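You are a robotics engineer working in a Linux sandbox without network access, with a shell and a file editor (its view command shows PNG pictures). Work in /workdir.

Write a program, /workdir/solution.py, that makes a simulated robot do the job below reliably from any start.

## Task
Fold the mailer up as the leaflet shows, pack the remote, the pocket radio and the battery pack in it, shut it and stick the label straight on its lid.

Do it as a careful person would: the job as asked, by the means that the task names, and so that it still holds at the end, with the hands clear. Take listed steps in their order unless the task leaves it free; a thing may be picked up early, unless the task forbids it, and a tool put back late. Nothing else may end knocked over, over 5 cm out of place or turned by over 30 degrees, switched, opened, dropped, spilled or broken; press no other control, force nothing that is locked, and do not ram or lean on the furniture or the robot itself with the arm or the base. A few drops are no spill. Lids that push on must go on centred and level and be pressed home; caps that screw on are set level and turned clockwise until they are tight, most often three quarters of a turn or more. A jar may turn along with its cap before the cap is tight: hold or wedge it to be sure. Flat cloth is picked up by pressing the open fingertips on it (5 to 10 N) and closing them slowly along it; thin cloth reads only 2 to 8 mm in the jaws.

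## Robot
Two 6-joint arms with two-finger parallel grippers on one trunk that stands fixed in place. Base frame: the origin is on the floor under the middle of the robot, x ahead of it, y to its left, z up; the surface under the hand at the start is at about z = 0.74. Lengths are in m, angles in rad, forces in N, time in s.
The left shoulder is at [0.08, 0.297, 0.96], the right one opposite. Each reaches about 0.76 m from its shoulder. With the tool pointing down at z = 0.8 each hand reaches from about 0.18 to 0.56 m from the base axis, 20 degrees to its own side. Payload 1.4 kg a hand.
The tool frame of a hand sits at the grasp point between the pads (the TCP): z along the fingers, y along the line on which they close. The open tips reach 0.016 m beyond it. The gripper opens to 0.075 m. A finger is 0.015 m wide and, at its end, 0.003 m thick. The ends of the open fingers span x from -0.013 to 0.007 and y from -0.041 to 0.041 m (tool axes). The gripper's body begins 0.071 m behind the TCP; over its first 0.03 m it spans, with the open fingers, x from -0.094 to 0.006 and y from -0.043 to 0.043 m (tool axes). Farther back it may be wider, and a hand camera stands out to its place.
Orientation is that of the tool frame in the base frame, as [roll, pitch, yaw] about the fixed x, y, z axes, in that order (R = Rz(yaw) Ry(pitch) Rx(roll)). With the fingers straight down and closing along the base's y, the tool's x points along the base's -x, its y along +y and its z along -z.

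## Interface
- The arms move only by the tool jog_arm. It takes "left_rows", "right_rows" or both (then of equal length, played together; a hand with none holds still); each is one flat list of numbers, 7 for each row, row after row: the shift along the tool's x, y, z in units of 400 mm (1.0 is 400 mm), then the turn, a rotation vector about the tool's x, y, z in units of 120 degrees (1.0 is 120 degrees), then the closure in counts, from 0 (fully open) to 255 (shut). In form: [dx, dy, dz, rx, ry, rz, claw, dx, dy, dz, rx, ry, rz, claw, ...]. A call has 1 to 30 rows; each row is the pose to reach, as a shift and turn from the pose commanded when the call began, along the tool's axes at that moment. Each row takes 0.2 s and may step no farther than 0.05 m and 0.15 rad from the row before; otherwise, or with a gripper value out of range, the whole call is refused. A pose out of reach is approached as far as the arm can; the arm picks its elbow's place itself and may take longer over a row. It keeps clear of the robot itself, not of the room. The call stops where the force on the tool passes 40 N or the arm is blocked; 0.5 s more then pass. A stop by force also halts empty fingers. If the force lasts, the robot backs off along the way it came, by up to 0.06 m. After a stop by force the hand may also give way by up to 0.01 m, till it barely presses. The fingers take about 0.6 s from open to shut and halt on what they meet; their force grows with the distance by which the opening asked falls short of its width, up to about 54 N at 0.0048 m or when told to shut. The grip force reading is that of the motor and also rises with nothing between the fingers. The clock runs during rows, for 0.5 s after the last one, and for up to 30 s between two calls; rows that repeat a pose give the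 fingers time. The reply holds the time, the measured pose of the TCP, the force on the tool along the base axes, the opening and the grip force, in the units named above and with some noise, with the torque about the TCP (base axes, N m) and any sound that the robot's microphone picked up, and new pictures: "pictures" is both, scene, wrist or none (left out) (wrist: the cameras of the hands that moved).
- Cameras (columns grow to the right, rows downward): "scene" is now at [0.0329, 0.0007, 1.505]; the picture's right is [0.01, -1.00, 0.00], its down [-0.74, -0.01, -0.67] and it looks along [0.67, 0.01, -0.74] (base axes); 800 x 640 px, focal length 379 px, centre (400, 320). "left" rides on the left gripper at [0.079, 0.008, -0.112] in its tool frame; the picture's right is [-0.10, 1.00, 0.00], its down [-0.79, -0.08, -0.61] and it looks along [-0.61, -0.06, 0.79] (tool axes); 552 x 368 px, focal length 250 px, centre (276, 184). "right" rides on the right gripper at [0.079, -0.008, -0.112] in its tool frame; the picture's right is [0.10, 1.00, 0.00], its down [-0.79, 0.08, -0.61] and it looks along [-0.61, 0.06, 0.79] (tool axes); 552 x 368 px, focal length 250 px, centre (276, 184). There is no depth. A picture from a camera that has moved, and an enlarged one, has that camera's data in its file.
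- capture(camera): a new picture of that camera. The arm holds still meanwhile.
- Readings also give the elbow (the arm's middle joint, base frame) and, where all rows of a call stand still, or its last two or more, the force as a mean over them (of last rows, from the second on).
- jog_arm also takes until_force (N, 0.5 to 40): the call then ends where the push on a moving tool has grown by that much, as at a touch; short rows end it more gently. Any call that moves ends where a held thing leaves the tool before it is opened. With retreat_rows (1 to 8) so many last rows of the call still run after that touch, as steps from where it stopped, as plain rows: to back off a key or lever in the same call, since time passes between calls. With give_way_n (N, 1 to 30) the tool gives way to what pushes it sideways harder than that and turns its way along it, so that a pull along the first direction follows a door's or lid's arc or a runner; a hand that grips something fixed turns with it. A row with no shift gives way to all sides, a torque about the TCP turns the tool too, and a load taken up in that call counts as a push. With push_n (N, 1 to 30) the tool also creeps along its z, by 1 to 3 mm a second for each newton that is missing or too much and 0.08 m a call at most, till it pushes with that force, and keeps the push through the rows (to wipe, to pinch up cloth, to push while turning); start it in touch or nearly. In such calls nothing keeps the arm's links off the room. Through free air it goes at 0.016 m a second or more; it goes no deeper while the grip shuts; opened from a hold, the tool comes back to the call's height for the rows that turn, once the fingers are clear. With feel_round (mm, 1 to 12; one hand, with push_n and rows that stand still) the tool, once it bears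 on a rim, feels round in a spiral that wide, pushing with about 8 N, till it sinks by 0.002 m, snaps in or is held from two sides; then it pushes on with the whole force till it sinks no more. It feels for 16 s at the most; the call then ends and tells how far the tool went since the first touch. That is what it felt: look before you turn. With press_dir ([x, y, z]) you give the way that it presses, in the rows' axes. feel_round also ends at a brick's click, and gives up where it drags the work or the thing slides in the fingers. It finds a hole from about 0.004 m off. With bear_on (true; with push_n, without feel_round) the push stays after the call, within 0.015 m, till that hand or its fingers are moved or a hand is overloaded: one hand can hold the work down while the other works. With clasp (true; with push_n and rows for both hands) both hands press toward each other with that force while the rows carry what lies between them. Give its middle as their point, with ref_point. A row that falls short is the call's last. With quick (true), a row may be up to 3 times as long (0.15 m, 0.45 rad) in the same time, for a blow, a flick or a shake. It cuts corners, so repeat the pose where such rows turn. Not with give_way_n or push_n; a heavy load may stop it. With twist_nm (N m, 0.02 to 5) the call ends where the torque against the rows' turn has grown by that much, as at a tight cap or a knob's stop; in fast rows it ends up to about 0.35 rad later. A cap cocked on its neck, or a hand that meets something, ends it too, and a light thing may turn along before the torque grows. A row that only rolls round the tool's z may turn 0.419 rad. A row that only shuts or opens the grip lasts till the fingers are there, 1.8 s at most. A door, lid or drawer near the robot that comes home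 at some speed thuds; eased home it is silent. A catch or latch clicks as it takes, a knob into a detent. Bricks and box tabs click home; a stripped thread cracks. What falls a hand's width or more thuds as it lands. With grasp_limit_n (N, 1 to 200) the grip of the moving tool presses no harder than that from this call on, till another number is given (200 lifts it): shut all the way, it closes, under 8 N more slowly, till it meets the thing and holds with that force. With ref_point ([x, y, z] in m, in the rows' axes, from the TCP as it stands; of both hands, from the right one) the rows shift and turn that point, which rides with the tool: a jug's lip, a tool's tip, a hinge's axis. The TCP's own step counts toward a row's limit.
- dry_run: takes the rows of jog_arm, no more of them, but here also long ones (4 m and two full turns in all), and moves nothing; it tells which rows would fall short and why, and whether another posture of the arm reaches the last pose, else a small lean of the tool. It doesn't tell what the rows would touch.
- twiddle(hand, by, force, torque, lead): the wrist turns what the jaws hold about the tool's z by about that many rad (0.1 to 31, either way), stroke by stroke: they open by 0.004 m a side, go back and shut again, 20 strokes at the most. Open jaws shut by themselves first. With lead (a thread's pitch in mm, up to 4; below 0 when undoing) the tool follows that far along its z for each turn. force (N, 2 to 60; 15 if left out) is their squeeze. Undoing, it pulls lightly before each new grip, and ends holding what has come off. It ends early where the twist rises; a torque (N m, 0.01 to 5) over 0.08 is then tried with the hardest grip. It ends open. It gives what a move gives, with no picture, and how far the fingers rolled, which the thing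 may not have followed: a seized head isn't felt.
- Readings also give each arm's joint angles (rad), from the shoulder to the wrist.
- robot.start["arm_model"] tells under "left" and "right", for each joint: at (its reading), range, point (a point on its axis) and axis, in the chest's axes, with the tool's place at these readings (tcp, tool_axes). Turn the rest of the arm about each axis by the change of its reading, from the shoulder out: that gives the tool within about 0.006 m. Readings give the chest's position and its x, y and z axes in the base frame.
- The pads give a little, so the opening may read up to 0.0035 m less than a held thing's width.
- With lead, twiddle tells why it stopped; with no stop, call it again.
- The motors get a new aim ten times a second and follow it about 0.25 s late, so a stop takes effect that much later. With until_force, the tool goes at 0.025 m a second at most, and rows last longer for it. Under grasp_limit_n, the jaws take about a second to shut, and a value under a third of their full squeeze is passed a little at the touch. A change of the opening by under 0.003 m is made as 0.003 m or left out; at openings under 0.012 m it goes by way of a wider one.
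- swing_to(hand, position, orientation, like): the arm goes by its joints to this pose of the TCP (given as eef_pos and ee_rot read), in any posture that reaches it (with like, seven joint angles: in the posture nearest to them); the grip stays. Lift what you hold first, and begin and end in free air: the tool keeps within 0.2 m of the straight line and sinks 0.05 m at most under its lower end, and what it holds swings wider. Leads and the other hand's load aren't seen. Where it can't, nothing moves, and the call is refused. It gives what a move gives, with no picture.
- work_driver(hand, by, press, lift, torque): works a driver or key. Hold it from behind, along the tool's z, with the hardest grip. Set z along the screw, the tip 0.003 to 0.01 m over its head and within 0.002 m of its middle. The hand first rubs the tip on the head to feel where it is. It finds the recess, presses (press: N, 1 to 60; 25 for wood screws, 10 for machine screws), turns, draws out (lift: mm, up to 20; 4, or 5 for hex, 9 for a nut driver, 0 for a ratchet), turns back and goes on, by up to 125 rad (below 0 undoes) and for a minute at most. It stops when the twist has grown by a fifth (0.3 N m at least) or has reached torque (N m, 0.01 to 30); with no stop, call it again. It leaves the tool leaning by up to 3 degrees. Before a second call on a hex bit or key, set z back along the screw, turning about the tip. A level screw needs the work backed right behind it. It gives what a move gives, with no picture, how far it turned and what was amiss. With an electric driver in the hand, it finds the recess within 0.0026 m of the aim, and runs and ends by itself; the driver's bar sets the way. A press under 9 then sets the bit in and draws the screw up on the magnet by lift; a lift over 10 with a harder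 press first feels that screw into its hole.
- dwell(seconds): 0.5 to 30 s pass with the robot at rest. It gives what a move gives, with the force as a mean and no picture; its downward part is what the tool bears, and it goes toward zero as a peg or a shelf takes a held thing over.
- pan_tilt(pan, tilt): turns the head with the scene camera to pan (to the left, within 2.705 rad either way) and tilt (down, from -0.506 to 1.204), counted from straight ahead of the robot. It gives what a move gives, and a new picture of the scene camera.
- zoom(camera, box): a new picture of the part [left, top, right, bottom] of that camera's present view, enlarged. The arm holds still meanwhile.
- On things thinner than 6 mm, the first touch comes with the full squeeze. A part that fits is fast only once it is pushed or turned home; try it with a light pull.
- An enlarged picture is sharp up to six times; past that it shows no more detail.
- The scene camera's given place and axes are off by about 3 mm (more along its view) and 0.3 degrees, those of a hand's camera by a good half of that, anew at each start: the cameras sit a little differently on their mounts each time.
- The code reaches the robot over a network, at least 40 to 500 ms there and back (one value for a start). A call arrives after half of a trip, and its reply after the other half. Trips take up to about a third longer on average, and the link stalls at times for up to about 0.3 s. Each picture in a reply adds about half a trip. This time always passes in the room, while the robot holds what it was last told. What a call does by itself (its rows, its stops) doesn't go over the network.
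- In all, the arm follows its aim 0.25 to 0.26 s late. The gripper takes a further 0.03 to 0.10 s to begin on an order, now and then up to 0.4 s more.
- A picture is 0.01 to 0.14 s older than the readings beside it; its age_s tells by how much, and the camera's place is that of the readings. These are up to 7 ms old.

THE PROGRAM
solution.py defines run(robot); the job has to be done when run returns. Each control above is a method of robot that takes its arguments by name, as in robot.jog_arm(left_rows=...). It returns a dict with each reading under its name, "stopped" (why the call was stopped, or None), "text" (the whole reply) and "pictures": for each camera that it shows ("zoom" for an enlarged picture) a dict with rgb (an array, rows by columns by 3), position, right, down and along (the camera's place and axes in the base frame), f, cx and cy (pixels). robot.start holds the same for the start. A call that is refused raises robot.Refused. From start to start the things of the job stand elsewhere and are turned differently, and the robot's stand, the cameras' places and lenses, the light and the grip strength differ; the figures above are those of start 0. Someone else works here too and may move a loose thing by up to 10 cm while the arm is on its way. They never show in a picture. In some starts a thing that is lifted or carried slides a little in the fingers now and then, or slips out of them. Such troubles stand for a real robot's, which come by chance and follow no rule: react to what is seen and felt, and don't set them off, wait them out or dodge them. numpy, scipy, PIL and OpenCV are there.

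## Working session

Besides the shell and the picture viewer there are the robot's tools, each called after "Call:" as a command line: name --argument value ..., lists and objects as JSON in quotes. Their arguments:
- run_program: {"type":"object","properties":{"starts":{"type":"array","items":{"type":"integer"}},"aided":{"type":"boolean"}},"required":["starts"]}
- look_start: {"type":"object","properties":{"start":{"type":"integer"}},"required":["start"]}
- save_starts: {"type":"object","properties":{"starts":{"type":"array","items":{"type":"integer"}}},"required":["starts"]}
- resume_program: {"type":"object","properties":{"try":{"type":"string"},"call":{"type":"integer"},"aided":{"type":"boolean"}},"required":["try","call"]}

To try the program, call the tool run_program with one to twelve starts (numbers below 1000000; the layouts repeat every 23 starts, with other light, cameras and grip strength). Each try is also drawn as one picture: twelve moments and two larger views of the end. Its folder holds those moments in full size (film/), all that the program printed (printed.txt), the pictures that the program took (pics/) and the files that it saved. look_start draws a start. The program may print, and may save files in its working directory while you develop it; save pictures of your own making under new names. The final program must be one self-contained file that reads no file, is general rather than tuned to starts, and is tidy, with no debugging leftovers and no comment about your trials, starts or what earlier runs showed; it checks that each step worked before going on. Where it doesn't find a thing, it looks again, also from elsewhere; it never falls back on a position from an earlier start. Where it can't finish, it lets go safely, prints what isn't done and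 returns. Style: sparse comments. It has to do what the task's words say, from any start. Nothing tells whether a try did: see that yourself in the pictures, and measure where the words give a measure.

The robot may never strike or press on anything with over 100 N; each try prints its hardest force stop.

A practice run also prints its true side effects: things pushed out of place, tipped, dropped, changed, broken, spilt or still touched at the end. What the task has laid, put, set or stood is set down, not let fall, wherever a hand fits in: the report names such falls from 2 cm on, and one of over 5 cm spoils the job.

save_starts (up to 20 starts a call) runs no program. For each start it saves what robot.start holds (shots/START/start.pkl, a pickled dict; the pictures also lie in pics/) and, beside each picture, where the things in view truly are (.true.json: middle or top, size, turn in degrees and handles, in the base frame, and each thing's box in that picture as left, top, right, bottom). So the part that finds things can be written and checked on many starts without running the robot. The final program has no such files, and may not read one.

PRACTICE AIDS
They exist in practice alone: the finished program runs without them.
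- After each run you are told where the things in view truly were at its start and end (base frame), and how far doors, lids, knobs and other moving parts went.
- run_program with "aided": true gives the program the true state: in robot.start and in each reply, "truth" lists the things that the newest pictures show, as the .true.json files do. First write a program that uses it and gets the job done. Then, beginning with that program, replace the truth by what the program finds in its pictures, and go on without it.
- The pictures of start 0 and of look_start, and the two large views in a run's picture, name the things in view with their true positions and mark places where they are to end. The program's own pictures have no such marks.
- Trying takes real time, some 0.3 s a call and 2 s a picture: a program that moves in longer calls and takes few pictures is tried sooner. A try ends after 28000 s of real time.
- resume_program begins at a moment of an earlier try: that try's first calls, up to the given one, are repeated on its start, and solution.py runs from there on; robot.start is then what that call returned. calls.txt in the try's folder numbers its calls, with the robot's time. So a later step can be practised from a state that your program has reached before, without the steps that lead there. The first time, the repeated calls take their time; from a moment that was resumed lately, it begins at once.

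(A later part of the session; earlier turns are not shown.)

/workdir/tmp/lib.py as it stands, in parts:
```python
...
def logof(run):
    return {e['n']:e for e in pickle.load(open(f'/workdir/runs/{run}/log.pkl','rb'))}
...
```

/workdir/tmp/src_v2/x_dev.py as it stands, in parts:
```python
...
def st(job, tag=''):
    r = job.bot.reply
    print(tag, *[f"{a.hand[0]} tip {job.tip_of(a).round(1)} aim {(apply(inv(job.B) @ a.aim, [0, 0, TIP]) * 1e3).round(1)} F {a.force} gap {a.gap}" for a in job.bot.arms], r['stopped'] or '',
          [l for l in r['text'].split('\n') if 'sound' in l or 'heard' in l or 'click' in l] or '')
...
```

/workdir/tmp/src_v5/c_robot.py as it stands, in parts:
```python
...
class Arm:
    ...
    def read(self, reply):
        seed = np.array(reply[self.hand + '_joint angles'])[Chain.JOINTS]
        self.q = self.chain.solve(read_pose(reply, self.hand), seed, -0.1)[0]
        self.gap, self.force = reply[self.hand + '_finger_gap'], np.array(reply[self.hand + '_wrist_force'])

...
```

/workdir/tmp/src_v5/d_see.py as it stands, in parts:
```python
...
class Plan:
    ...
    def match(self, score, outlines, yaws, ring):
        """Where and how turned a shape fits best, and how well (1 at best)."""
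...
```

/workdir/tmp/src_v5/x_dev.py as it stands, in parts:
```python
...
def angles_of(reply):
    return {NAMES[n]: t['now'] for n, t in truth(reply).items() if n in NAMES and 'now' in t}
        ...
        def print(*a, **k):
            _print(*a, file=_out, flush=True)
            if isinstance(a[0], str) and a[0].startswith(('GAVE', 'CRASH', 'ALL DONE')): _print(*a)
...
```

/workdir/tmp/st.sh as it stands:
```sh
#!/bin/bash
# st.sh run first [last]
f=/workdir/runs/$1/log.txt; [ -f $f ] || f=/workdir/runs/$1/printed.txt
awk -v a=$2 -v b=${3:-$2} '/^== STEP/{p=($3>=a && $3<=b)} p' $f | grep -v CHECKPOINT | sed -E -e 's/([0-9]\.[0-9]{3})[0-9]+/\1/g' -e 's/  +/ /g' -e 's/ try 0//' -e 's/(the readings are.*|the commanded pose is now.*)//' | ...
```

```bash
cd /workdir && W=200 tmp/st.sh 058_start20 14 14 | head -50; echo; W=200 tmp/st.sh 058_start1 13 14 | head -90
```

```text
== STEP 14 lock the right side
 choose the side r [-25.0, 20.0] room 0 slack 0.66 arm:0@3/arm7
209 roll (np.float64(54.057), np.float64(44.667), 42, 42, 0.06, 2) r [156 -18 81] aim [157 -20 80] F [1 4 -4] (382 46 -92) outerR=58
210 roll (72, np.float64(67.333), 42, 30, 0.06, 3) r [118 -22 80] aim [118 -25 77] F [2 -1 -3] (382 46 -92) topR=26 innerR=28 outerR=82
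211 roll (88, 90, 42, 12, 0.056, 4) r [98 -25 62] aim [100 -32 56] F [5 -4 3] (382 46 -92) topR=56 innerR=44 outerR=90
212 roll (90, 98, 40, 0, 0.054, 6) r [95 -28 59] aim [100 -37 51] F [4 -2 3] (382 46 -92) topR=69
213 roll (90, 118, 42, 0, 0.052, 8) r [94 -31 42] aim [104 -42 35] F [-0 2 3] (382 46 -92) topR=92
214 roll (90, 135, 42, 0, 0.042, 10) r [95 -35 29] aim [108 -46 21] F [-5 3 1] (382 46 -92) innerR=51 topR=98
215 gap 0.033 0.032 1.2 r [91 -33 14] aim [96 -34 10] F [-2 0 0] (382 46 -92) innerR=59
216 gap 0.026 0.024 10.2 r [94 -33 14] aim [99 -34 10] F [-1 1 1] (382 46 -92) innerR=76 topR=88
 ! 217 jog_arm ['stopped in row 2 (right hand): the held thing left the tool; 
219 gap 0.019 0.019 1.7 r [98 -33 13] aim [102 -34 11] F [-2 0 1] (383 45 -92) innerR=94 topR=77
220 gap 0.014 0.013 0.2 r [102 -32 14] aim [101 -29 15] F [-1 2 -1] (383 46 -92) innerR=108 topR=70
221 gap 0.010 0.010 1.4 r [102 -32 9] aim [109 -36 5] F [-1 1 2] (383 45 -92) 
222 gap 0.010 0.010 2.0 r [102 -32 3] aim [114 -43 -13] F [-1 0 9] (383 45 -92) 
224 gap 0.014 0.014 0.1 r [102 -30 14] aim [101 -29 15] F [0 0 -1] (383 45 -92) 
225 gap 0.010 0.010 0.3 r [102 -32 7] aim [109 -36 5] F [-2 1 1] (383 45 -92) 
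226 gap 0.010 0.010 0.3 r [103 -32 4] aim [114 -43 -13] F [-0 -1 8] (383 45 -92) 
230 LOOK30 share 0.89 unclear at [386 45 -92] moved [2 -1 0] err [3 0 -0] back:87/nan outerR:90/90 topR:85/69 innerR:95/110 | 
232 LOOK31 try 1 share 0.95 at [386 46 -92] moved [2 -0 0] err [3 1 0] back:87/87 topL:34/22 outerR:89/90 topR:33/69 innerR:30/109 | 
 choose the top of a wall r [25.0, 135.0] room -10 slack 0.80 wingR:-10@0/body3
234 top pressed r [105 -11 65] aim [142 -33 15] F [0 1 17] (384 45 -91) 
 choose the top of a wall r [25.0, 135.0] room 4 slack 0.78
237 top pressed r [105 -32 65] aim [143 -52 18] F [1 -1 17] (384 45 -91) 

== STEP 13 stand the back wall up
247 carried l [-17 -68 7] aim [-44 -104 -19] F [-2 -3 17] (396 81 -89) 
248 LOOK33 share 0.89 at [391 81 -89] moved [1 1 1] err [-5 -0 0] topL:40/19 innerL:11/31 | 
 choose the lid r [180.0, 60.0, 45.0] room -10 slack 0.25 wingR:-10@1/fin15
250 upright r [78 55 153] aim [75 39 150] F [-1 12 -1] (394 80 -90 t1) wingR=-8 lid=7 back=92
252 LOOK34 share 0.92 at [389 80 -90] moved [-2 -1 -1] err [-5 -0 0] back:86/86 topL:40/19 innerL:11/31 | wingR=-2 back=86
== STEP 14 lock the right side
 choose the side r [-15.0, 28.0] room -13 slack 0.71 feeder:-13@0/fin9 arm:-1@3/fin15
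254 roll (np.float64(53.358), np.float64(49.174), 42, 42, 0.06, 2) r [155 -8 79] aim [154 -8 80] F [1 -1 -1] (394 80 -90) outerR=58
255 roll (72, np.float64(69.587), 42, 30, 0.06, 3) r [117 -11 78] aim [117 -15 74] F [1 -1 1] (394 80 -90) topR=23 innerR=37 outerR=81
256 roll (88, 90, 42, 12, 0.056, 4) r [95 -16 63] aim [101 -23 53] F [5 -3 3] (394 80 -90) topR=42 innerR=59 outerR=90
257 roll (90, 98, 40, 0, 0.054, 6) r [92 -19 58] aim [101 -30 47] F [6 -3 4] (394 80 -90) topR=49 innerR=67
258 roll (90, 118, 42, 0, 0.052, 8) r [93 -24 38] aim [105 -35 29] F [-1 2 3] (394 80 -90) innerR=86 topR=53 outerR=86
259 roll (90, 135, 42, 0, 0.042, 10) r [97 -31 21] aim [109 -41 15] F [-0 1 2] (394 80 -90) innerR=106
 ! 260 jog_arm ['left hand out of reach, approached as far as the arm can: row 3 (row 3: the arm would meet the other arm; short by 0.006 m and 0.017 rad)']
lock the right side: it found no way there; nothing moved
270 LOOK35 share 0.92 at [388 77 -90] moved [-1 -2 -1] err [-5 -1 -0] topL:38/19 innerL:13/31 outerR:49/nan topR:49/26 | wingL=0 topR=26
273 clamped 0.002 l [-22 -62 9] aim [-20 -64 10] F [-0 -2 2] (396 76 -93 t1) back=83 outerR=51
275 LOOK36 share 0.92 at [392 77 -93] moved [4 -1 -3] err [-5 -0 -0] topL:38/19 innerL:13/31 | 
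 choose the side r [-35.0, 28.0] room -8 slack 0.58 feeder:-8@0/fin12
 ! 276 jog_arm ['stopped in row 16 (right hand): the force on the tool passed its limit at 40 N (
lock the right side: a hand met something
286 LOOK37 share 0.92 at [396 77 -92] moved [4 0 1] err [-5 -0 -0] topL:37/19 innerL:14/31 outerR:48/nan topR:45/26 | 
289 clamped 0.002 l [-21 -62 10] aim [-20 -64 10] F [0 -0 2] (404 74 -94 t1) 
291 LOOK38 share 0.93 at [399 74 -95] moved [3 -3 -3] err [-5 0 0] topL:37/19 innerL:14/31 | 
293 carried l [-22 -66 5] aim [-48 -98 -19] F [0 3 15] (398 81 -89) 
294 LOOK39 share 0.92 at [393 81 -89] moved [3 1 1] err [-5 0 -0] topL:37/19 innerL:14/31 | 
 choose the side r [-15.0, 28.0] room -7 slack 0.76 feeder:-7@0/fin12
296 roll (np.float64(52.990), np.float64(91.762), 42, 42, 0.06, 2) r [132 -8 61] aim [133 -10 59] F [2 -2 1] (398 81 -89) topR=29 innerR=72 outerR=56
297 roll (72, np.float64(91.762), 42, 30, 0.06, 3) r [113 -12 59] aim [115 -16 56] F [3 -1 0] (398 81 -89) topR=32 innerR=79 outerR=70
298 roll (88, np.float64(91.762), 42, 12, 0.056, 4) r [94 -17 58] aim [101 -24 51] F [2 -2 3] (398 81 -89) outerR=84 bearR=112
299 roll (90, np.float64(99.762), 40, 0, 0.054, 6) r [87 -20 58] aim [101 -30 46] F [4 -2 5] (398 81 -89) outerR=90 bearR=124
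300 roll (90, 118, 42, 0, 0.052, 8) r [84 -18 56] aim [105 -36 29] F [1 -1 9] (398 81 -89) 
301 roll (90, 135, 42, 0, 0.042, 10) r [83 -19 54] aim [109 -41 14] F [1 -3 17] (398 81 -89) innerR=98 topR=16 fearR=108 bearR=121
302 gap 0.033 0.040 35.0 r [84 -18 54] aim [96 -26 7] F [6 -7 25] (398 82 -89) innerR=114 topR=1 fearR=115 bearR=116
303 gap 0.026 0.036 52.5 r [87 -17 54] aim [100 -26 7] F [5 -7 24] (398 82 -89) topR=-4 innerR=120 fearR=112
304 gap 0.019 0.031 52.0 r [90 -17 54] aim [103 -26 8] F [5 -8 24] (398 82 -89) innerR=125 fearR=108 bearR=110
 ! 305 jog_arm ['stopped in row 3 (right hand): the held thing left the tool; 
307 gap 0.014 0.014 3.4 r [98 -15 21] aim [102 -20 14] F [1 -2 3] (399 83 -89) fearR=90 topR=48 bearR=90
308 gap 0.010 0.011 3.3 r [100 -16 17] aim [109 -29 1] F [1 0 5] (399 83 -89) topR=54
309 gap 0.010 0.010 2.9 r [100 -17 4] aim [115 -37 -19] F [1 -2 9] (399 83 -89) innerR=121 topR=57 back=91
311 gap 0.014 0.013 0.7 r [99 -18 12] aim [102 -20 14] F [-1 -0 -3] (399 83 -89) topR=53
312 gap 0.010 0.010 3.8 r [101 -19 9] aim [109 -29 1] F [-1 0 3] (399 83 -89) topR=57
313 gap 0.010 0.009 3.4 r [101 -20 4] aim [115 -37 -19] F [1 -1 9] (399 83 -89) 
317 LOOK40 share 0.89 at [394 82 -89] moved [1 1 0] err [-5 -0 0] back:85/nan outerR:51/52 topR:44/33 innerR:39/73 | innerR=73 topR=33 outerR=52
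lock the right side: 34 degrees short
 choose the side r [-15.0, 28.0] room -6 slack 0.77 feeder:-6@0/fin12
319 roll (np.float64(56.059), np.float64(82.200), 42, 42, 0.06, 2) r [132 -9 67] aim [132 -10 65] F [1 -2 1] (399 82 -89) 
320 roll (72, np.float64(86.100), 42, 30, 0.06, 3) r [115 -15 61] aim [115 -16 61] F [1 0 -2] (399 82 -89) innerR=78 outerR=59
321 roll (88, 90, 42, 12, 0.056, 4) r [96 -19 59] aim [101 -24 53] F [2 1 3] (399 82 -89) innerR=82 outerR=73 bearR=115
322 roll (90, 98, 40, 0, 0.054, 6) r [92 -20 59] aim [101 -30 47] F [2 -1 5] (399 82 -89) outerR=78
323 roll (90, 118, 42, 0, 0.052, 8) r [91 -20 57] aim [105 -36 28] F [1 -1 14] (399 82 -89) innerR=86
324 roll (90, 135, 42, 0, 0.042, 10) r [91 -21 56] aim [109 -41 14] F [5 -6 19] (399 82 -89) innerR=110 topR=9 outerR=81
325 gap 0.033 0.040 36.6 r [90 -17 57] aim [96 -26 7] F [9 -8 26] (401 84 -88) innerR=114 topR=5 bearR=112
326 gap 0.026 0.035 49.1 r [92 -16 57] aim [100 -26 7] F [10 -7 26] (401 84 -88) outerR=84
327 gap 0.019 0.031 51.8 r [92 -16 57] aim [103 -26 7] F [9 -9 24] (401 84 -88) topR=2 innerR=118
328 gap 0.014 0.029 51.8 r [94 -15 58] aim [102 -20 14] F [9 -10 23] (402 85 -88) bearR=108
329 gap 0.010 0.027 44.7 r [95 -16 55] aim [109 -29 1] F [7 -10 28] (402 85 -88) innerR=122 bearR=105
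 ! 330 jog_arm ['stopped in row 4 (right hand): the force on the tool passed its limit at 43 N (
lock the right side: a hand met something
339 LOOK41 share 0.92 at [395 82 -89] moved [1 0 0] err [-5 -0 -1] topL:35/18 innerL:15/30 outerR:48/nan | 
342 clamped 0.002 l [-17 -61 11] aim [-20 -64 10] F [-0 -3 2] (404 79 -90 t1) back=83 outerR=51 bearR=89
344 LOOK42 share 0.92 at [399 80 -91] moved [4 -2 -3] err [-5 -0 -0] topL:35/18 innerL:15/30 bearR:96/89 | 
 choose the side r [-15.0, 28.0] room -9 slack 0.73 feeder:-9@0/fin15 arm:2@3/fin15
346 roll (np.float64(53.057), np.float64(96.869), 42, 42, 0.06, 2) r [132 -8 52] aim [132 -10 56] F [2 -1 -2] (404 80 -91) topR=26 innerR=91 bearR=92
347 roll (72, np.float64(96.869), 42, 30, 0.06, 3) r [111 -10 55] aim [115 -16 52] F [3 -4 2] (404 80 -91) outerR=71 bearR=118
348 roll (88, np.float64(96.869), 42, 12, 0.056, 4) r [93 -15 52] aim [101 -23 48] F [6 -4 4] (404 80 -91) innerR=94 outerR=80 bearR=110
349 roll (90, np.float64(104.869), 40, 0, 0.054, 6) r [90 -17 55] aim [102 -30 43] F [3 -2 6] (404 80 -91) 
350 roll (90, 118, 42, 0, 0.052, 8) r [89 -18 54] aim [105 -35 29] F [4 -3 12] (404 80 -91) innerR=99 topR=22
351 roll (90, 135, 42, 0, 0.042, 10) r [90 -18 53] aim [109 -40 14] F [8 -8 20] (404 80 -91) innerR=116 topR=4
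352 gap 0.033 0.039 35.5 r [83 -7 54] aim [96 -25 7] F [10 -6 24] (410 89 -89) innerR=121 topR=0 outerR=84 bearR=106
353 gap 0.026 0.034 44.9 r [85 -7 54] aim [100 -25 7] F [9 -6 23] (410 89 -89) innerR=124
354 gap 0.019 0.031 52.2 r [85 -7 54] aim [103 -25 8] F [8 -6 24] (410 89 -89) innerR=127 bearR=103
355 gap 0.014 0.022 48.5 r [89 -5 55] aim [102 -20 14] F [3 -5 20] (411 89 -89) topR=-4 innerR=135 outerR=87 bearR=90 wingR=3
356 gap 0.010 0.019 45.0 r [89 -7 52] aim [109 -28 1] F [7 -8 27] (411 89 -89) innerR=140 wingR=9
357 gap 0.010 0.016 46.1 r [90 -8 48] aim [116 -36 -19] F [10 -12 35] (411 89 -89) topR=-7 innerR=147 outerR=90 wingR=18
 ! 358 dwell ['stopped (right hand): the force on the tool passed its limit at 40 N (
359 gap 0.014 0.013 2.3 r [92 -0 68] aim [102 -20 14] F [1 1 -2] (413 85 -89 t1) topR=23 innerR=122 wingR=3
 ! 360 jog_arm ['stopped in row 3 (right hand): the held thing left the tool; 
362 gap 0.010 0.011 7.9 r [91 3 38] aim [109 -28 1] F [1 -0 12] (414 89 -89) topR=48 innerR=125
363 gap 0.010 0.011 6.7 r [91 1 18] aim [116 -36 -19] F [0 -0 10] (414 89 -89) topR=54 back=86
367 LOOK43 share 0.91 at [409 88 -89] moved [10 8 2] err [-5 -0 -0] back:86/nan bearR:96/89 outerR:50/52 topR:42/27 innerR:36/86 | innerR=86 topR=27 outerR=52
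lock the right side: 35 degrees short
GAVE UP lock the right side ['insist:2405']
```

```bash
cd /workdir && cat tmp/lib.py; cat > tmp/c7.py <<'E'
import re,sys,glob,os
for run in sorted(glob.glob('runs/05[1-8]_start*')):
    if not os.path.exists(run+'/log.txt'): continue
    T=open(run+'/log.txt').read(); st={}
    for part in T.split('== STEP')[1:]:
        head=part.split('\n')[0]
        out=''
        for l in part.split('\n'):
            tail=l.split('|')[-1]
            for k,v in re.findall(r'((?:top|inner|outer)[LR])=(-?\d+)',tail): st[k]=int(v)
            if 'side' not in head: continue
            S='L' if 'left' in head else 'R'
            now=f"{st.get('top'+S,0)}+{st.get('inner'+S,0)}"
            if re.match(r'\d+ (fold|held|roll|outer up)',l): out+=' '+now
            if re.match(r'\d+ gap 0.0(33|26|19)',l): out+=' g'+now
            if 'LOOK' in l and out and not out.endswith(']'): out+=f' [{now}]'
            if 'heard' in l: out+='*'
        if out: print(run[5:].replace('_start','_'),head.split()[1][:5],head.split()[3][0],out[:170])
E
python3 tmp/c7.py
```

```text
import glob,pickle,sys,time
exec(''.join(open(f).read() for f in sorted(glob.glob('/workdir/src/[a-w]_*.py'))))
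np.set_printoptions(precision=4,suppress=True,linewidth=170)
def mk(cls,d):
    o=cls.__new__(cls); o.__dict__.update(d); return o
def sheet(ims,cols,size,name='/workdir/tmp/v.png'):
    S=[cv2.resize(np.ascontiguousarray(i),size,interpolation=cv2.INTER_AREA) for i in ims]; S=[s if s.ndim==3 else np.dstack([s]*3) for s in S]; S+=[0*S[0]]*(-len(S)%cols)
    cv2.imwrite(name,np.vstack([np.hstack(S[i:i+cols]) for i in range(0,len(S),cols)])[...,::-1])
exec(open('/workdir/src/x_dev.py').read())
def load(run,k):
    return restore(None,pickle.load(open(f'/workdir/runs/{run}/ck_{k}.pkl','rb')))
def logof(run):
    return {e['n']:e for e in pickle.load(open(f'/workdir/runs/{run}/log.pkl','rb'))}
def bname(i):
    return 'arm%d' % i if i < 10 else 'body%d' % (i - 10) if i < 10 + len(BODY_BALLS) else 'fin%d' % ((i - 10 - len(BODY_BALLS)) % len(FINGER_BALLS))
def pairs(A,B,n=4):
    d=np.linalg.norm(A[:,None,:3]-B[None,:,:3],axis=2)-A[:,None,3]-B[None,:,3]
    return ' '.join('%s-%s:%.0f'%(bname(i),bname(j),d[i,j]*1e3) for i,j in zip(*np.unravel_index(np.argsort(d,axis=None)[:n],d.shape)))
052_0 raise l  6+5 6+5 10+8 21+16 40+16 36+39 33+55 33+55 [18+30]
052_0 raise r  9+4 9+4 9+4 24+12 45+19 42+33 42+36 42+36 [21+19]
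052_0 lock r  21+19 26+19 67+39 78+43 87+55 91+55 g91+62 g91+70 g73+100 [76+104]
052_0 lock l  18+30 23+36 48+56 59+56 77+59 80+59 g90+63 g83+80 g83+86* [79+100]
052_10 raise l  3+0 3+0 7+4 15+10 36+13 47+13 47+10 47+10 [26+2]
052_10 raise r  6+3 9+3 9+6 22+15 45+15 45+24 45+37 45+37 [23+20]
052_10 lock r  23+20 28+20 68+36 80+36 94+39 94+45 g98+55 g88+74 g81+87* [81+100]
052_10 lock l  23+2 7+-8 18+-4 28+1 28+1 31+1 [23+1] 23+1 16+-5 81+9 95+9 99+20 99+35 g99+58 g92+70 g77+94* [80+99]
052_11 raise l  6+3 6+3 6+3 17+12 37+16 43+20 43+23 43+23 [23+10]
052_11 raise r  6+3 6+3 12+8 24+15 52+15 52+29 52+45 52+45 [26+24]
052_11 lock r  27+24 34+28 63+44 63+44 59+50 59+56 g49+74 g42+92 g37+105 [32+72]
052_11 lock l  23+10 27+10 47+45 47+48 41+60 41+60 [24+31] 24+31 33+37 53+60 53+72 45+89 45+99 g45+111 g45+115 g48+122 [33+72] 36+78 36+78 36+78 36+78 24+89 6+106 [20+106]
052_3 raise l  6+4 6+4 6+4 17+12 40+16 44+24 44+29 44+29 [23+14]
052_3 raise r  6+4 6+4 10+7 21+15 43+15 47+25 47+38 47+38 [24+20]
052_3 lock r  24+20 29+20 65+36 79+36 96+39 96+50 g96+58 g80+83 g75+95* [82+97]
052_3 lock l  23+14 26+14 78+25 88+25 99+30 99+36 g99+56 g90+72 g76+93* [80+99]
052_6 raise l  -7+0 7+0 7+0 7+0 7+0 2+0 2+0 2+0 [2+0] 2+0 6+4 10+8 24+14 45+14 45+25 45+38 45+38 [22+20] 22+20 22+20 22+20 32+27 42+35 54+42 50+47 50+47 [26+25]
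052_6 raise r  4+0 4+0 10+6 20+14 44+14 44+26 40+43 40+43 [20+23]
052_6 lock r  20+23 25+26 60+41 69+46 78+57 87+57 g91+63 g91+70 g75+95 [79+101]
052_6 lock l  26+25 36+31 59+44 68+44 85+50 90+50 g98+57 g90+72 g77+93* [80+100]
052_8 raise l  5+0 5+0 11+7 22+14 40+19 37+34 37+48 37+48 [18+26]
052_8 raise r  4+0 7+0 13+9 26+15 42+22 39+34 39+49 39+49 [19+27]
052_8 lock r  19+27 24+32 52+51 66+51 81+54 87+57 g91+64 g91+71 g82+85 [79+101]
052_8 lock l  18+26 22+30 54+48 65+48 84+48 87+52 g95+59 g95+65 g82+84 [73+105]
052_9 raise l  4+0 4+0 8+4 17+13 38+13 43+18 43+18 43+18 [23+8]
052_9 raise r  3+0 6+3 11+8 22+14 44+14 49+18 49+26 49+26 [26+12]
052_9 lock r  26+12 26+12 58+21 68+25 68+32 68+73 g68+79 g68+88 g68+94 [40+69] 44+69 44+72 44+72 26+90 18+97 9+106 g6+109 g6+109 g6+109 [25+112] 34+81 34+81 34+81 30+81 18+96 6+107 g2
058_1 raise l  6+3 6+3 11+6 21+14 42+18 38+37 34+57 34+57 [19+31]
058_1 raise r  0+0 4+0 12+9 27+14 39+26 34+46 34+56 34+56 [18+31]
058_1 lock r  18+31 23+37 42+59 49+67 53+86 53+106 [26+106] 29+72 32+79 32+79 32+79 32+79 16+98 g1+114 g-4+120 g-4+125 [33+73] 33+73 33+78 33+82 33+82 33+86 9+110 g5+114 g5+114 g2+118
058_13 raise l  5+3 5+3 11+8 24+15 47+15 47+24 47+38 47+38 [24+20]
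058_13 raise r  5+0 5+0 11+7 25+14 44+17 44+30 40+42 40+42 [21+23]
058_13 lock r  21+23 25+26 57+43 72+43 94+43 98+50 g98+59 g90+74 g77+93* [81+98]
058_13 lock l  24+20 31+20 67+36 76+36 98+36 98+43 g98+58 g86+77 g74+97* [80+97]
058_17 raise l  7+6 7+6 10+6 22+18 42+18 42+31 42+46 42+46 [20+25]
058_17 raise r  6+0 6+0 12+6 22+14 41+18 38+35 38+50 35+50 [19+27]
058_17 lock r  19+27 24+32 51+50 65+50 88+50 98+54 g98+58 g95+68 g70+109* [81+99]
058_18 raise l  6+6 6+6 9+6 20+17 40+20 44+26 44+38 44+38 [22+20]
058_18 raise r  6+0 6+0 11+5 21+13 41+16 41+28 37+39 37+39 [19+20]
058_18 lock r  19+20 23+23 62+38 76+38 98+38 98+50 g98+59 g91+73 g80+99* [83+99]
058_18 lock l  22+20 27+20 64+37 76+37 98+37 98+41 g98+55 g98+62 g83+83 [69+107]
058_20 raise l  5+0 5+0 11+7 22+14 45+14 45+27 42+42 42+42 [22+22]
058_20 raise r  6+4 6+4 10+4 21+15 42+18 42+27 38+45 38+45 [20+24]
058_20 lock r  20+24 26+28 56+44 69+44 92+44 98+51 g98+59 g88+76 g77+94 [70+108]
058_20 lock l  22+22 27+25 59+40 71+40 87+43 92+49 g98+59 g80+84 g77+94* [82+97]
058_21 raise l  5+0 5+0 9+4 18+12 41+12 48+18 48+18 48+18 [26+9]
058_21 raise r  5+3 9+3 9+7 24+15 43+20 40+32 40+46 40+46 [20+25]
058_21 lock r  20+25 24+28 56+45 69+45 90+45 98+51 g98+60 g90+73 g74+98 [74+104]*
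058_22 raise l  6+3 6+3 10+6 20+13 42+16 42+29 38+45 38+45 [19+24]
058_22 raise r  6+3 9+3 12+8 22+16 41+19 41+38 36+48 36+48 [19+26]
058_22 lock r  19+26 24+31 56+50 67+50 84+53 98+56 g98+60 g85+80 g76+95* [79+100]
058_22 lock l  19+24 24+27 58+43 70+43 92+43 98+43 g98+57 g92+72 g79+91* [83+97]
```

```bash
cd /workdir && cat > tmp/c8.py <<'E'
import re,sys,glob,os
exec(open('tmp/lib.py').read())
for run in sorted(glob.glob('runs/05[1-8]_start*')):
    if not os.path.exists(run+'/log.pkl') or not os.path.exists(run+'/log.txt'): continue
    L=logof(run[5:]); st={}; S_={}
    for n in sorted(L):
        st.update(angles_of(L[n])); S_[n]=dict(st)
    T=open(run+'/log.txt').read()
    for part in T.split('== STEP')[1:]:
        head=part.split('\n')[0]
        if 'lock the' not in head: continue
        S='L' if 'left' in head else 'R'
        ns=[int(m) for m in re.findall(r'\n(\d+) roll',part)][:6]
        if not ns: continue
        print(run[5:].replace('_start','_'),S,' | '.join('%.0f+%.0f f%.0f b%.0f e%.0f,%.0f'%tuple(S_[n].get(k,0) for k in ('top'+S,'inner'+S,'front','back','fear'+S,'bear'+S)) for n in (ns[0],ns[2],ns[3],ns[5]) if len(ns)==6), re.findall(r'the side . (\[.*?\])',part)[0])
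E
python3 tmp/c8.py
```

```text
052_0 R 21+19 f89 b83 e90,87 | 67+39 f89 b83 e90,90 | 78+43 f89 b83 e90,90 | 91+55 f88 b84 e90,89 [-35.0, 28.0]
052_0 L 17+30 f90 b84 e88,84 | 48+56 f90 b84 e90,90 | 59+57 f90 b84 e90,90 | 80+60 f90 b84 e89,89 [-35.0, 28.0]
052_10 R 23+20 f89 b86 e90,88 | 68+36 f89 b86 e90,90 | 80+35 f89 b86 e90,90 | 95+45 f88 b85 e90,90 [-35.0, 28.0]
052_10 L 23+0 f90 b88 e87,90 | 18+-4 f90 b88 e92,92 | 28+1 f90 b88 e92,92 | 31+2 f90 b88 e94,93 [-35.0, 28.0]
052_11 R 26+24 f84 b80 e90,83 | 63+44 f84 b80 e93,96 | 61+44 f84 b80 e91,96 | 57+56 f84 b80 e91,93 [-25.0, 20.0]
052_11 L 21+10 f84 b78 e87,90 | 47+45 f84 b78 e135,103 | 46+48 f84 b78 e139,104 | 41+61 f84 b78 e132,101 [-35.0, 20.0]
052_3 R 24+20 f88 b89 e87,88 | 65+36 f88 b89 e90,90 | 79+36 f88 b89 e90,90 | 98+50 f88 b86 e90,90 [-25.0, 28.0]
052_3 L 22+13 f89 b87 e88,88 | 78+25 f89 b87 e90,90 | 88+25 f89 b87 e90,90 | 99+36 f89 b87 e90,90 [-35.0, 28.0]
052_6 R 21+23 f88 b83 e89,88 | 60+41 f88 b83 e90,90 | 69+46 f88 b83 e90,90 | 87+58 f88 b84 e89,89 [-35.0, 28.0]
052_6 L 26+25 f90 b84 e88,84 | 59+44 f90 b84 e90,90 | 68+44 f90 b84 e90,90 | 90+49 f90 b84 e90,89 [-35.0, 28.0]
052_8 R 20+27 f88 b84 e88,88 | 52+51 f88 b84 e90,90 | 66+50 f88 b84 e90,90 | 87+57 f88 b84 e89,89 [-35.0, 28.0]
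052_8 L 18+26 f90 b84 e87,88 | 54+48 f89 b84 e90,90 | 65+48 f89 b84 e90,90 | 87+52 f89 b84 e89,89 [-35.0, 28.0]
052_9 R 26+12 f90 b86 e88,87 | 58+21 f88 b86 e90,95 | 68+25 f88 b86 e90,97 | 69+73 f88 b82 e89,89 [-35.0, 28.0]
058_1 R 18+31 f88 b86 e90,88 | 42+59 f88 b86 e90,90 | 49+67 f88 b86 e90,90 | 51+106 f88 b86 e89,89 [-15.0, 28.0]
058_13 R 21+23 f89 b87 e89,87 | 57+43 f89 b87 e90,90 | 72+42 f89 b87 e90,90 | 98+50 f89 b86 e90,90 [-25.0, 20.0]
058_13 L 24+20 f90 b88 e87,88 | 67+36 f90 b88 e90,90 | 76+36 f90 b88 e90,90 | 98+43 f90 b88 e90,90 [-35.0, 20.0]
058_17 R 19+27 f88 b87 e89,88 | 51+50 f88 b87 e90,90 | 65+50 f88 b87 e90,90 | 98+54 f88 b87 e90,90 [-25.0, 20.0]
058_18 R 19+20 f88 b86 e87,88 | 62+38 f88 b86 e90,90 | 76+37 f88 b86 e90,90 | 98+50 f88 b86 e90,90 [-25.0, 20.0]
058_18 L 22+19 f89 b88 e89,87 | 64+37 f89 b88 e90,90 | 76+35 f89 b88 e90,90 | 98+41 f89 b88 e90,90 [-35.0, 28.0]
058_20 R 20+24 f88 b88 e89,88 | 56+44 f88 b88 e90,90 | 69+44 f88 b88 e90,90 | 98+51 f88 b88 e90,90 [-25.0, 20.0]
058_20 L 22+22 f90 b84 e89,88 | 59+40 f90 b84 e90,90 | 71+40 f90 b84 e90,90 | 92+49 f90 b84 e90,90 [-35.0, 20.0]
058_21 R 20+25 f88 b87 e90,88 | 56+45 f88 b87 e90,90 | 69+45 f88 b87 e90,90 | 98+51 f88 b87 e90,90 [-25.0, 20.0]
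058_22 R 19+26 f88 b87 e89,88 | 56+50 f88 b87 e90,90 | 67+50 f88 b87 e90,90 | 98+56 f88 b87 e90,90 [-15.0, 28.0]
058_22 L 19+24 f90 b88 e87,88 | 58+43 f90 b88 e90,90 | 70+43 f90 b88 e90,90 | 98+44 f90 b88 e90,90 [-35.0, 20.0]
```

```bash
cd /workdir && for s in 12 13 14 15 16 17 18 19 20 21 22 1; do echo "--- $s"; grep -E "^(GAVE|ALL DONE|CRASH)|^[a-z][a-z ]+: |force on the tool" runs/058_start$s/log.txt | cut -c1-130 | uniq -c | head -14; tail -3 runs/058_start$s/log.txt | grep CHECK; done; tail -30 runs/058_start22/printed.txt | cut -c1-200
```

```text
--- 12
      3 crease the front wall: 14 degrees short
      2 crease the front wall: 15 degrees short
      1 GAVE UP crease the front wall ['insist:2405']
--- 13
      1 crease the front wall: 8 degrees short
      1 fold a left ear in: 32 degrees short
      1   ! 318 jog_arm ['stopped in row 4 (left hand): the force on the tool passed its limit at 40 N (the readings are from after the st
      1 pack the radio: a hand met something
      1 ALL DONE
CHECKPOINT 27 call 480 clock 1018.2 real 3271
--- 14
      5 crease the front wall: 14 degrees short
      1 GAVE UP crease the front wall ['insist:2405']
--- 15
      1   ! 88 jog_arm ['stopped in row 4 (right hand): the force on the tool passed its limit at 40 N (the readings are from after the st
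      1 lay the mailer straight: a hand met something
      1 crease the front wall: 6 degrees short
      1 crease the front wall: 2 degrees short
      5 raise the back wall: the left arm cannot reach the lid
      1 GAVE UP raise the back wall ['insist:2405']
--- 16
      5 crease the front wall: 14 degrees short
      1 GAVE UP crease the front wall ['insist:2405']
--- 17
      5 lock the left side: the left arm cannot reach a fold of the lid
      1 GAVE UP lock the left side ['insist:2405']
--- 18
      1 raise the back wall: 3 degrees short
      1 fold a left ear in: 30 degrees short
      1 shut the lid: 54 degrees short
      4 shut the lid: the mailer is not seen as it should be
      1 GAVE UP shut the lid ['insist:2405']
--- 19
      5 crease the front wall: 14 degrees short
      1 GAVE UP crease the front wall ['insist:2405']
--- 20
      1 shut the lid: the left hand did not arrive
      4 shut the lid: the mailer is not seen as it should be
      1 GAVE UP shut the lid ['insist:2405']
--- 21
      1 crease the front wall: 14 degrees short
      1 crease the front wall: 11 degrees short
      1 raise the back wall: 37 degrees short
      1 raise the back wall: 1 degrees short
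      1 fold a left ear in: 34 degrees short
      5 lock the left side: the left arm cannot reach a fold of the lid
      1 GAVE UP lock the left side ['insist:2405']
--- 22
      1 crease the front wall: 14 degrees short
      1 raise the back wall: 3 degrees short
      1 ALL DONE
CHECKPOINT 27 call 490 clock 1008.0 real 3165
--- 1
      1 crease the front wall: 12 degrees short
      1 crease the front wall: 13 degrees short
      1 lock the right side: it found no way there; nothing moved
      1   ! 276 jog_arm ['stopped in row 16 (right hand): the force on the tool passed its limit at 40 N (the readings are from after the 
      1 lock the right side: a hand met something
      1 lock the right side: 34 degrees short
      1   ! 330 jog_arm ['stopped in row 4 (right hand): the force on the tool passed its limit at 43 N (the readings are from after the s
      1 lock the right side: a hand met something
      1   ! 358 dwell ['stopped (right hand): the force on the tool passed its limit at 40 N (the readings are from after the stop); the c
      1 lock the right side: 35 degrees short
      1 GAVE UP lock the right side ['insist:2405']
ALL DONE
```

```bash
cd /workdir && W=170 tmp/st.sh 058_start20 16 26 | grep -v "^[0-9]* *r \[" | head -150
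```

```text
== STEP 16 open the lid wide
 choose the lid l [115.0, 65.0, 0.0] room 12 slack 0.51
270 leant l [-73 134 125] aim [-78 131 118] F [-0 -4 4] (386 46 -91) lid=-44
272 LOOK35 share 0.85 at [388 47 -91] moved [0 -0 0] err [2 1 -0] lid:-27/-22 outerR:91/51 innerR:95/63 | lid=-22 back=88
== STEP 17 pack the remote
278 LOOK36 share 0.79 at [388 47 -92] moved [-0 0 -0] err [3 1 -1] outerR:91/51 topR:85/52 innerR:95/63 | 
279 THING37 remote [470 384 22] true [466 384 748 -158 0] 
 choose the remote l [0.0, 0.0, 0.0, 12.0, -1.0, 0.0] room 2 slack 0.82
280 THING38 remote [467 386 21] true [466 384 748 -158 0] 
283 gripped remote 0.039 l [-341 70 5] aim [-341 71 4] F [0 -1 0] (385 46 -91) 
285 THING39 remote [402 1 2] true [418 44 850 89 16] slid 3
288 set remote 0.039 l [-4 35 12] aim [-2 39 13] F [-1 0 2] (385 46 -91) 
292 LOOK40 share 0.79 at [388 47 -92] moved [0 -0 -0] err [2 1 -1] outerR:91/51 topR:85/52 innerR:95/63 | 
293 THING41 remote [425 46 90] true [421 46 751 88 0] 
== STEP 18 pack the radio
294 THING42 radio [307 352 119] true [303 350 749 -60 0] 
 choose the radio l [2.0, 0.0, 0.0, 12.0, -1.0, 0.0] room 3 slack 0.36
295 THING43 radio [304 353 120] true [303 350 749 -60 0] 
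298 gripped radio 0.053 l [-304 -90 4] aim [-303 -91 5] F [-0 0 -1] (386 46 -91) 
300 THING44 radio [398 0 0] true [367 18 846 -92 9] slid -2
303 set radio 0.053 l [30 -20 12] aim [31 -17 13] F [-0 1 0] (386 46 -91) 
307 LOOK45 share 0.79 at [388 47 -92] moved [0 -0 -0] err [2 1 -1] outerR:92/49 topR:85/54 innerR:95/65 | 
308 THING46 radio [370 17 87] true [367 17 752 -91 0] 
== STEP 19 pack the battery pack
309 THING47 battery pack [384 439 0] true [378 438 748 90 0] 
 choose the battery pack l [0.0, 0.0, 0.0, 12.0, -1.0, 0.0] room -1 slack 0.52 front:-1@3/fin12
310 THING48 battery pack [384 439 0] true [378 438 748 90 0] 
313 gripped battery pack 0.047 l [-393 -15 5] aim [-395 -15 6] F [0 1 1] (386 46 -91) 
315 THING49 battery pack [398 -0 1] true [367 104 845 -1 6] slid -3
318 set battery pack 0.047 l [-49 -22 8] aim [-50 -18 11] F [0 -0 0] (386 46 -91) 
322 LOOK50 share 0.79 at [388 47 -92] moved [0 0 -0] err [2 1 -1] outerR:92/49 topR:85/54 innerR:95/65 | 
323 THING51 battery pack [369 100 91] true [366 99 751 -2 0] 
== STEP 20 stand the lid up
326 clamped 0.002 r [49 -64 42] aim [52 -64 40] F [-1 1 2] (387 46 -91) outerR=47
328 LOOK52 share 0.94 at [389 47 -91] moved [1 -0 0] err [2 1 -0] outerR:92/47 topR:85/54 innerR:95/65 | 
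 choose the lid l [180.0, 50.0, 45.0] room -7 slack 0.13 wingL:-7@1/fin9 flap:-1@1/fin13 lid:1@1/fin8
330 upright l [-77 49 147] aim [-75 40 148] F [-1 3 0] (387 47 -91 t1) wingL=8 lid=12
332 LOOK53 share 0.94 at [390 47 -91] moved [0 0 0] err [3 -0 -0] lid:6/3 outerR:92/47 topR:85/54 innerR:95/65 | back=91 lid=3
== STEP 21 fold the left wing
 choose a fold of the lid l [-20.0, -1.0] room 28 slack 0.35
335 wingL held 0.001 l [-118 53 137] aim [-120 55 140] F [0 0 -0] (387 47 -91) 
336 wingL 120.4 l [-80 43 139] aim [-78 43 141] F [-7 0 -1] (387 47 -91) wingL=120 lid=-3
 choose a wing l [55.0, 180.0] room 5 slack 0.38
343 pinch 90 0.048 l [-93 45 137] aim [-92 46 140] F [-2 2 -1] (387 47 -91) wingL=96
344 pinch 130 0.038 l [-68 50 136] aim [-66 51 140] F [-2 0 0] (387 47 -91) wingL=130
345 pinch 160 0.021 l [-57 59 138] aim [-54 59 140] F [-1 -3 -0] (387 47 -91) wingL=155
349 LOOK54 share 0.92 at [390 47 -91] moved [1 0 -0] err [3 0 -0] wingL:91/91 outerR:92/47 topR:85/54 innerR:95/65 | wingL=91
== STEP 22 fold the tuck flap
355 LOOK55 share 0.79 at [391 47 -91] moved [1 -0 1] err [2 0 -1] topR:85/55 innerR:95/65 | topR=55
358 clamped 0.002 l [-52 -68 38] aim [-52 -64 40] F [1 0 0] (387 47 -90) 
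360 LOOK56 share 0.75 at [390 47 -90] moved [-1 0 0] err [3 0 -0] | 
 choose a fold of the lid r [-135.0, 1.0] room 45 slack 0.37
363 flap held 0.002 r [32 69 220] aim [30 69 219] F [-2 6 1] (387 47 -90) 
364 flap 86.0 r [33 38 195] aim [30 39 193] F [2 -1 3] (387 47 -90) flap=86 lid=1
== STEP 23 fold the right wing
 choose a fold of the lid r [-160.0, 1.0] room 7 slack 0.29
371 wingR held 0.001 r [123 66 138] aim [120 67 140] F [0 2 0] (387 47 -90) 
372 wingR 120.4 r [77 41 139] aim [78 43 141] F [6 -1 -0] (387 47 -90) wingR=120 flap=45
 choose a wing r [62.0, 0.0] room -13 slack 0.46 flap:-13@1/fin10
378 pinch 90 0.047 r [96 45 138] aim [92 46 140] F [1 1 1] (388 47 -90) wingR=91
379 pinch 130 0.039 r [72 49 134] aim [66 51 140] F [3 -3 0] (388 47 -90) wingR=124
380 pinch 160 0.022 r [65 61 134] aim [54 59 140] F [5 -3 -1] (390 48 -89) wingR=146
384 LOOK57 share 0.76 at [393 49 -89] moved [3 2 1] err [3 1 -0] wingR:88/88 topR:85/55 innerR:95/65 | wingR=88
== STEP 24 turn the box for the label
 choose the label r [0.0, -1.0, 50.0, 48.0] room 23 slack 0.41
== STEP 25 shut the lid
390 LOOK58 share 0.77 at [393 48 -90] moved [0 -1 -1] err [2 0 0] topR:85/55 innerR:95/65 | 
 choose the tuck flap l [0.0, 30.0, 0.0] room 15 slack 0.35
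 choose the lid r [0.0, 30.0, 0.0] room 15 slack 0.69
392 lead 3 44 trim [3 0 3] l [1 32 218] aim [-1 32 219] F [3 7 3] (391 48 -90) lid=4
393 lead 13 49 trim [2 0 4] l [1 8 212] aim [-1 4 211] F [3 9 3] (391 48 -90) lid=11 innerR=67
394 lead 24 54 trim [-6 -0 -1] l [0 -11 201] aim [-3 -24 193] F [3 8 4] (391 48 -90 t2) flap=64 lid=14
395 lead 34 59 trim [-7 -0 -1] l [-1 -42 173] aim [-4 -53 165] F [0 1 0] (390 48 -90) flap=50 lid=2
396 lead 45 64 trim [-1 -0 4] l [-4 -68 142] aim [-5 -68 141] F [3 6 0] (390 48 -90) 
399 tuck 48 78 trim [-4 -0 6] l [-9 -57 129] aim [-9 -57 130] F [1 3 0] (376 103 -82) wingR=85 lid=14 flap=66 innerR=74 topR=50 outerR=39
400 tuck 50 92 trim [-12 -0 3] l [-13 -48 125] aim [-11 -48 125] F [1 -0 -0] (376 103 -82) innerR=78 topR=46
401 tuck 52 104 trim [-19 -0 -6] l [-12 -45 122] aim [-11 -44 122] F [1 1 2] (376 103 -82) wingR=80
402 tuck 54 113 trim [-25 -0 -14] l [-9 -42 114] aim [-9 -41 116] F [1 1 2] (376 103 -82) wingR=77
403 tuck 56 114 trim [-25 -0 -17] l [-10 -47 104] aim [-9 -46 107] F [3 2 -1] (376 103 -82) wingR=74 lid=17 flap=63
404 tuck 62 113 trim [-25 -0 -21] l [-9 -50 93] aim [-7 -49 95] F [0 -0 2] (376 103 -82) wingR=70
405 tuck 68 112 trim [-25 -0 -24] l [-6 -53 78] aim [-5 -51 81] F [2 0 4] (376 103 -82) wingR=67 flap=58 outerR=36
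406 tuck 73 108 trim [-25 -0 -23] l [-6 -57 65] aim [-4 -55 68] F [0 1 3] (376 103 -82) 
shut the lid: the left hand did not arrive
417 LOOK59 share 0.39 at [460 105 -86] moved [66 57 4] err [67 -4 19] lid:43/nan flap:98/48 | flap=48
418 LOOK60 try 1 share 0.20 at [385 58 -102] moved [-9 10 -12] err [-8 -51 3] lid:8/nan flap:98/48 wingL:84/90 | 
419 LOOK61 try 2 share 0.42 at [383 61 -105] moved [-10 13 -15] err [-10 -48 -0] lid:6/nan flap:98/48 wingL:80/90 | 
shut the lid: the mailer is not seen as it should be
420 LOOK62 share 0.32 unclear at [458 105 -86] moved [65 57 4] err [65 -4 19] lid:72/nan flap:98/48 | 
421 LOOK63 try 1 share 0.29 at [463 109 -91] moved [69 61 -1] err [70 -0 14] lid:65/nan flap:98/48 | 
422 LOOK64 try 2 share 0.36 at [383 61 -105] moved [-10 12 -15] err [-10 -48 0] lid:6/nan flap:98/48 wingL:80/90 | 
shut the lid: the mailer is not seen as it should be
423 LOOK65 share 0.34 unclear at [459 105 -87] moved [65 57 3] err [66 -4 18] lid:75/nan flap:98/48 | 
424 LOOK66 try 1 share 0.17 at [385 57 -101] moved [-9 9 -11] err [-8 -52 4] lid:8/nan flap:98/48 wingL:77/90 | 
425 LOOK67 try 2 share 0.25 at [385 58 -102] moved [-8 10 -12] err [-8 -51 3] lid:8/nan flap:98/48 wingL:79/90 | 
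shut the lid: the mailer is not seen as it should be
426 LOOK68 share 0.37 unclear at [459 105 -86] moved [65 57 4] err [66 -4 19] lid:43/nan flap:98/48 | 
427 LOOK69 try 1 share 0.29 at [463 109 -91] moved [69 61 -1] err [70 -0 14] lid:66/nan flap:98/48 | 
428 LOOK70 try 2 share 0.30 at [460 98 -106] moved [66 50 -16] err [67 -11 -1] lid:32/nan flap:98/48 wingL:74/90 | 
shut the lid: the mailer is not seen as it should be
GAVE UP shut the lid ['insist:2405']
```

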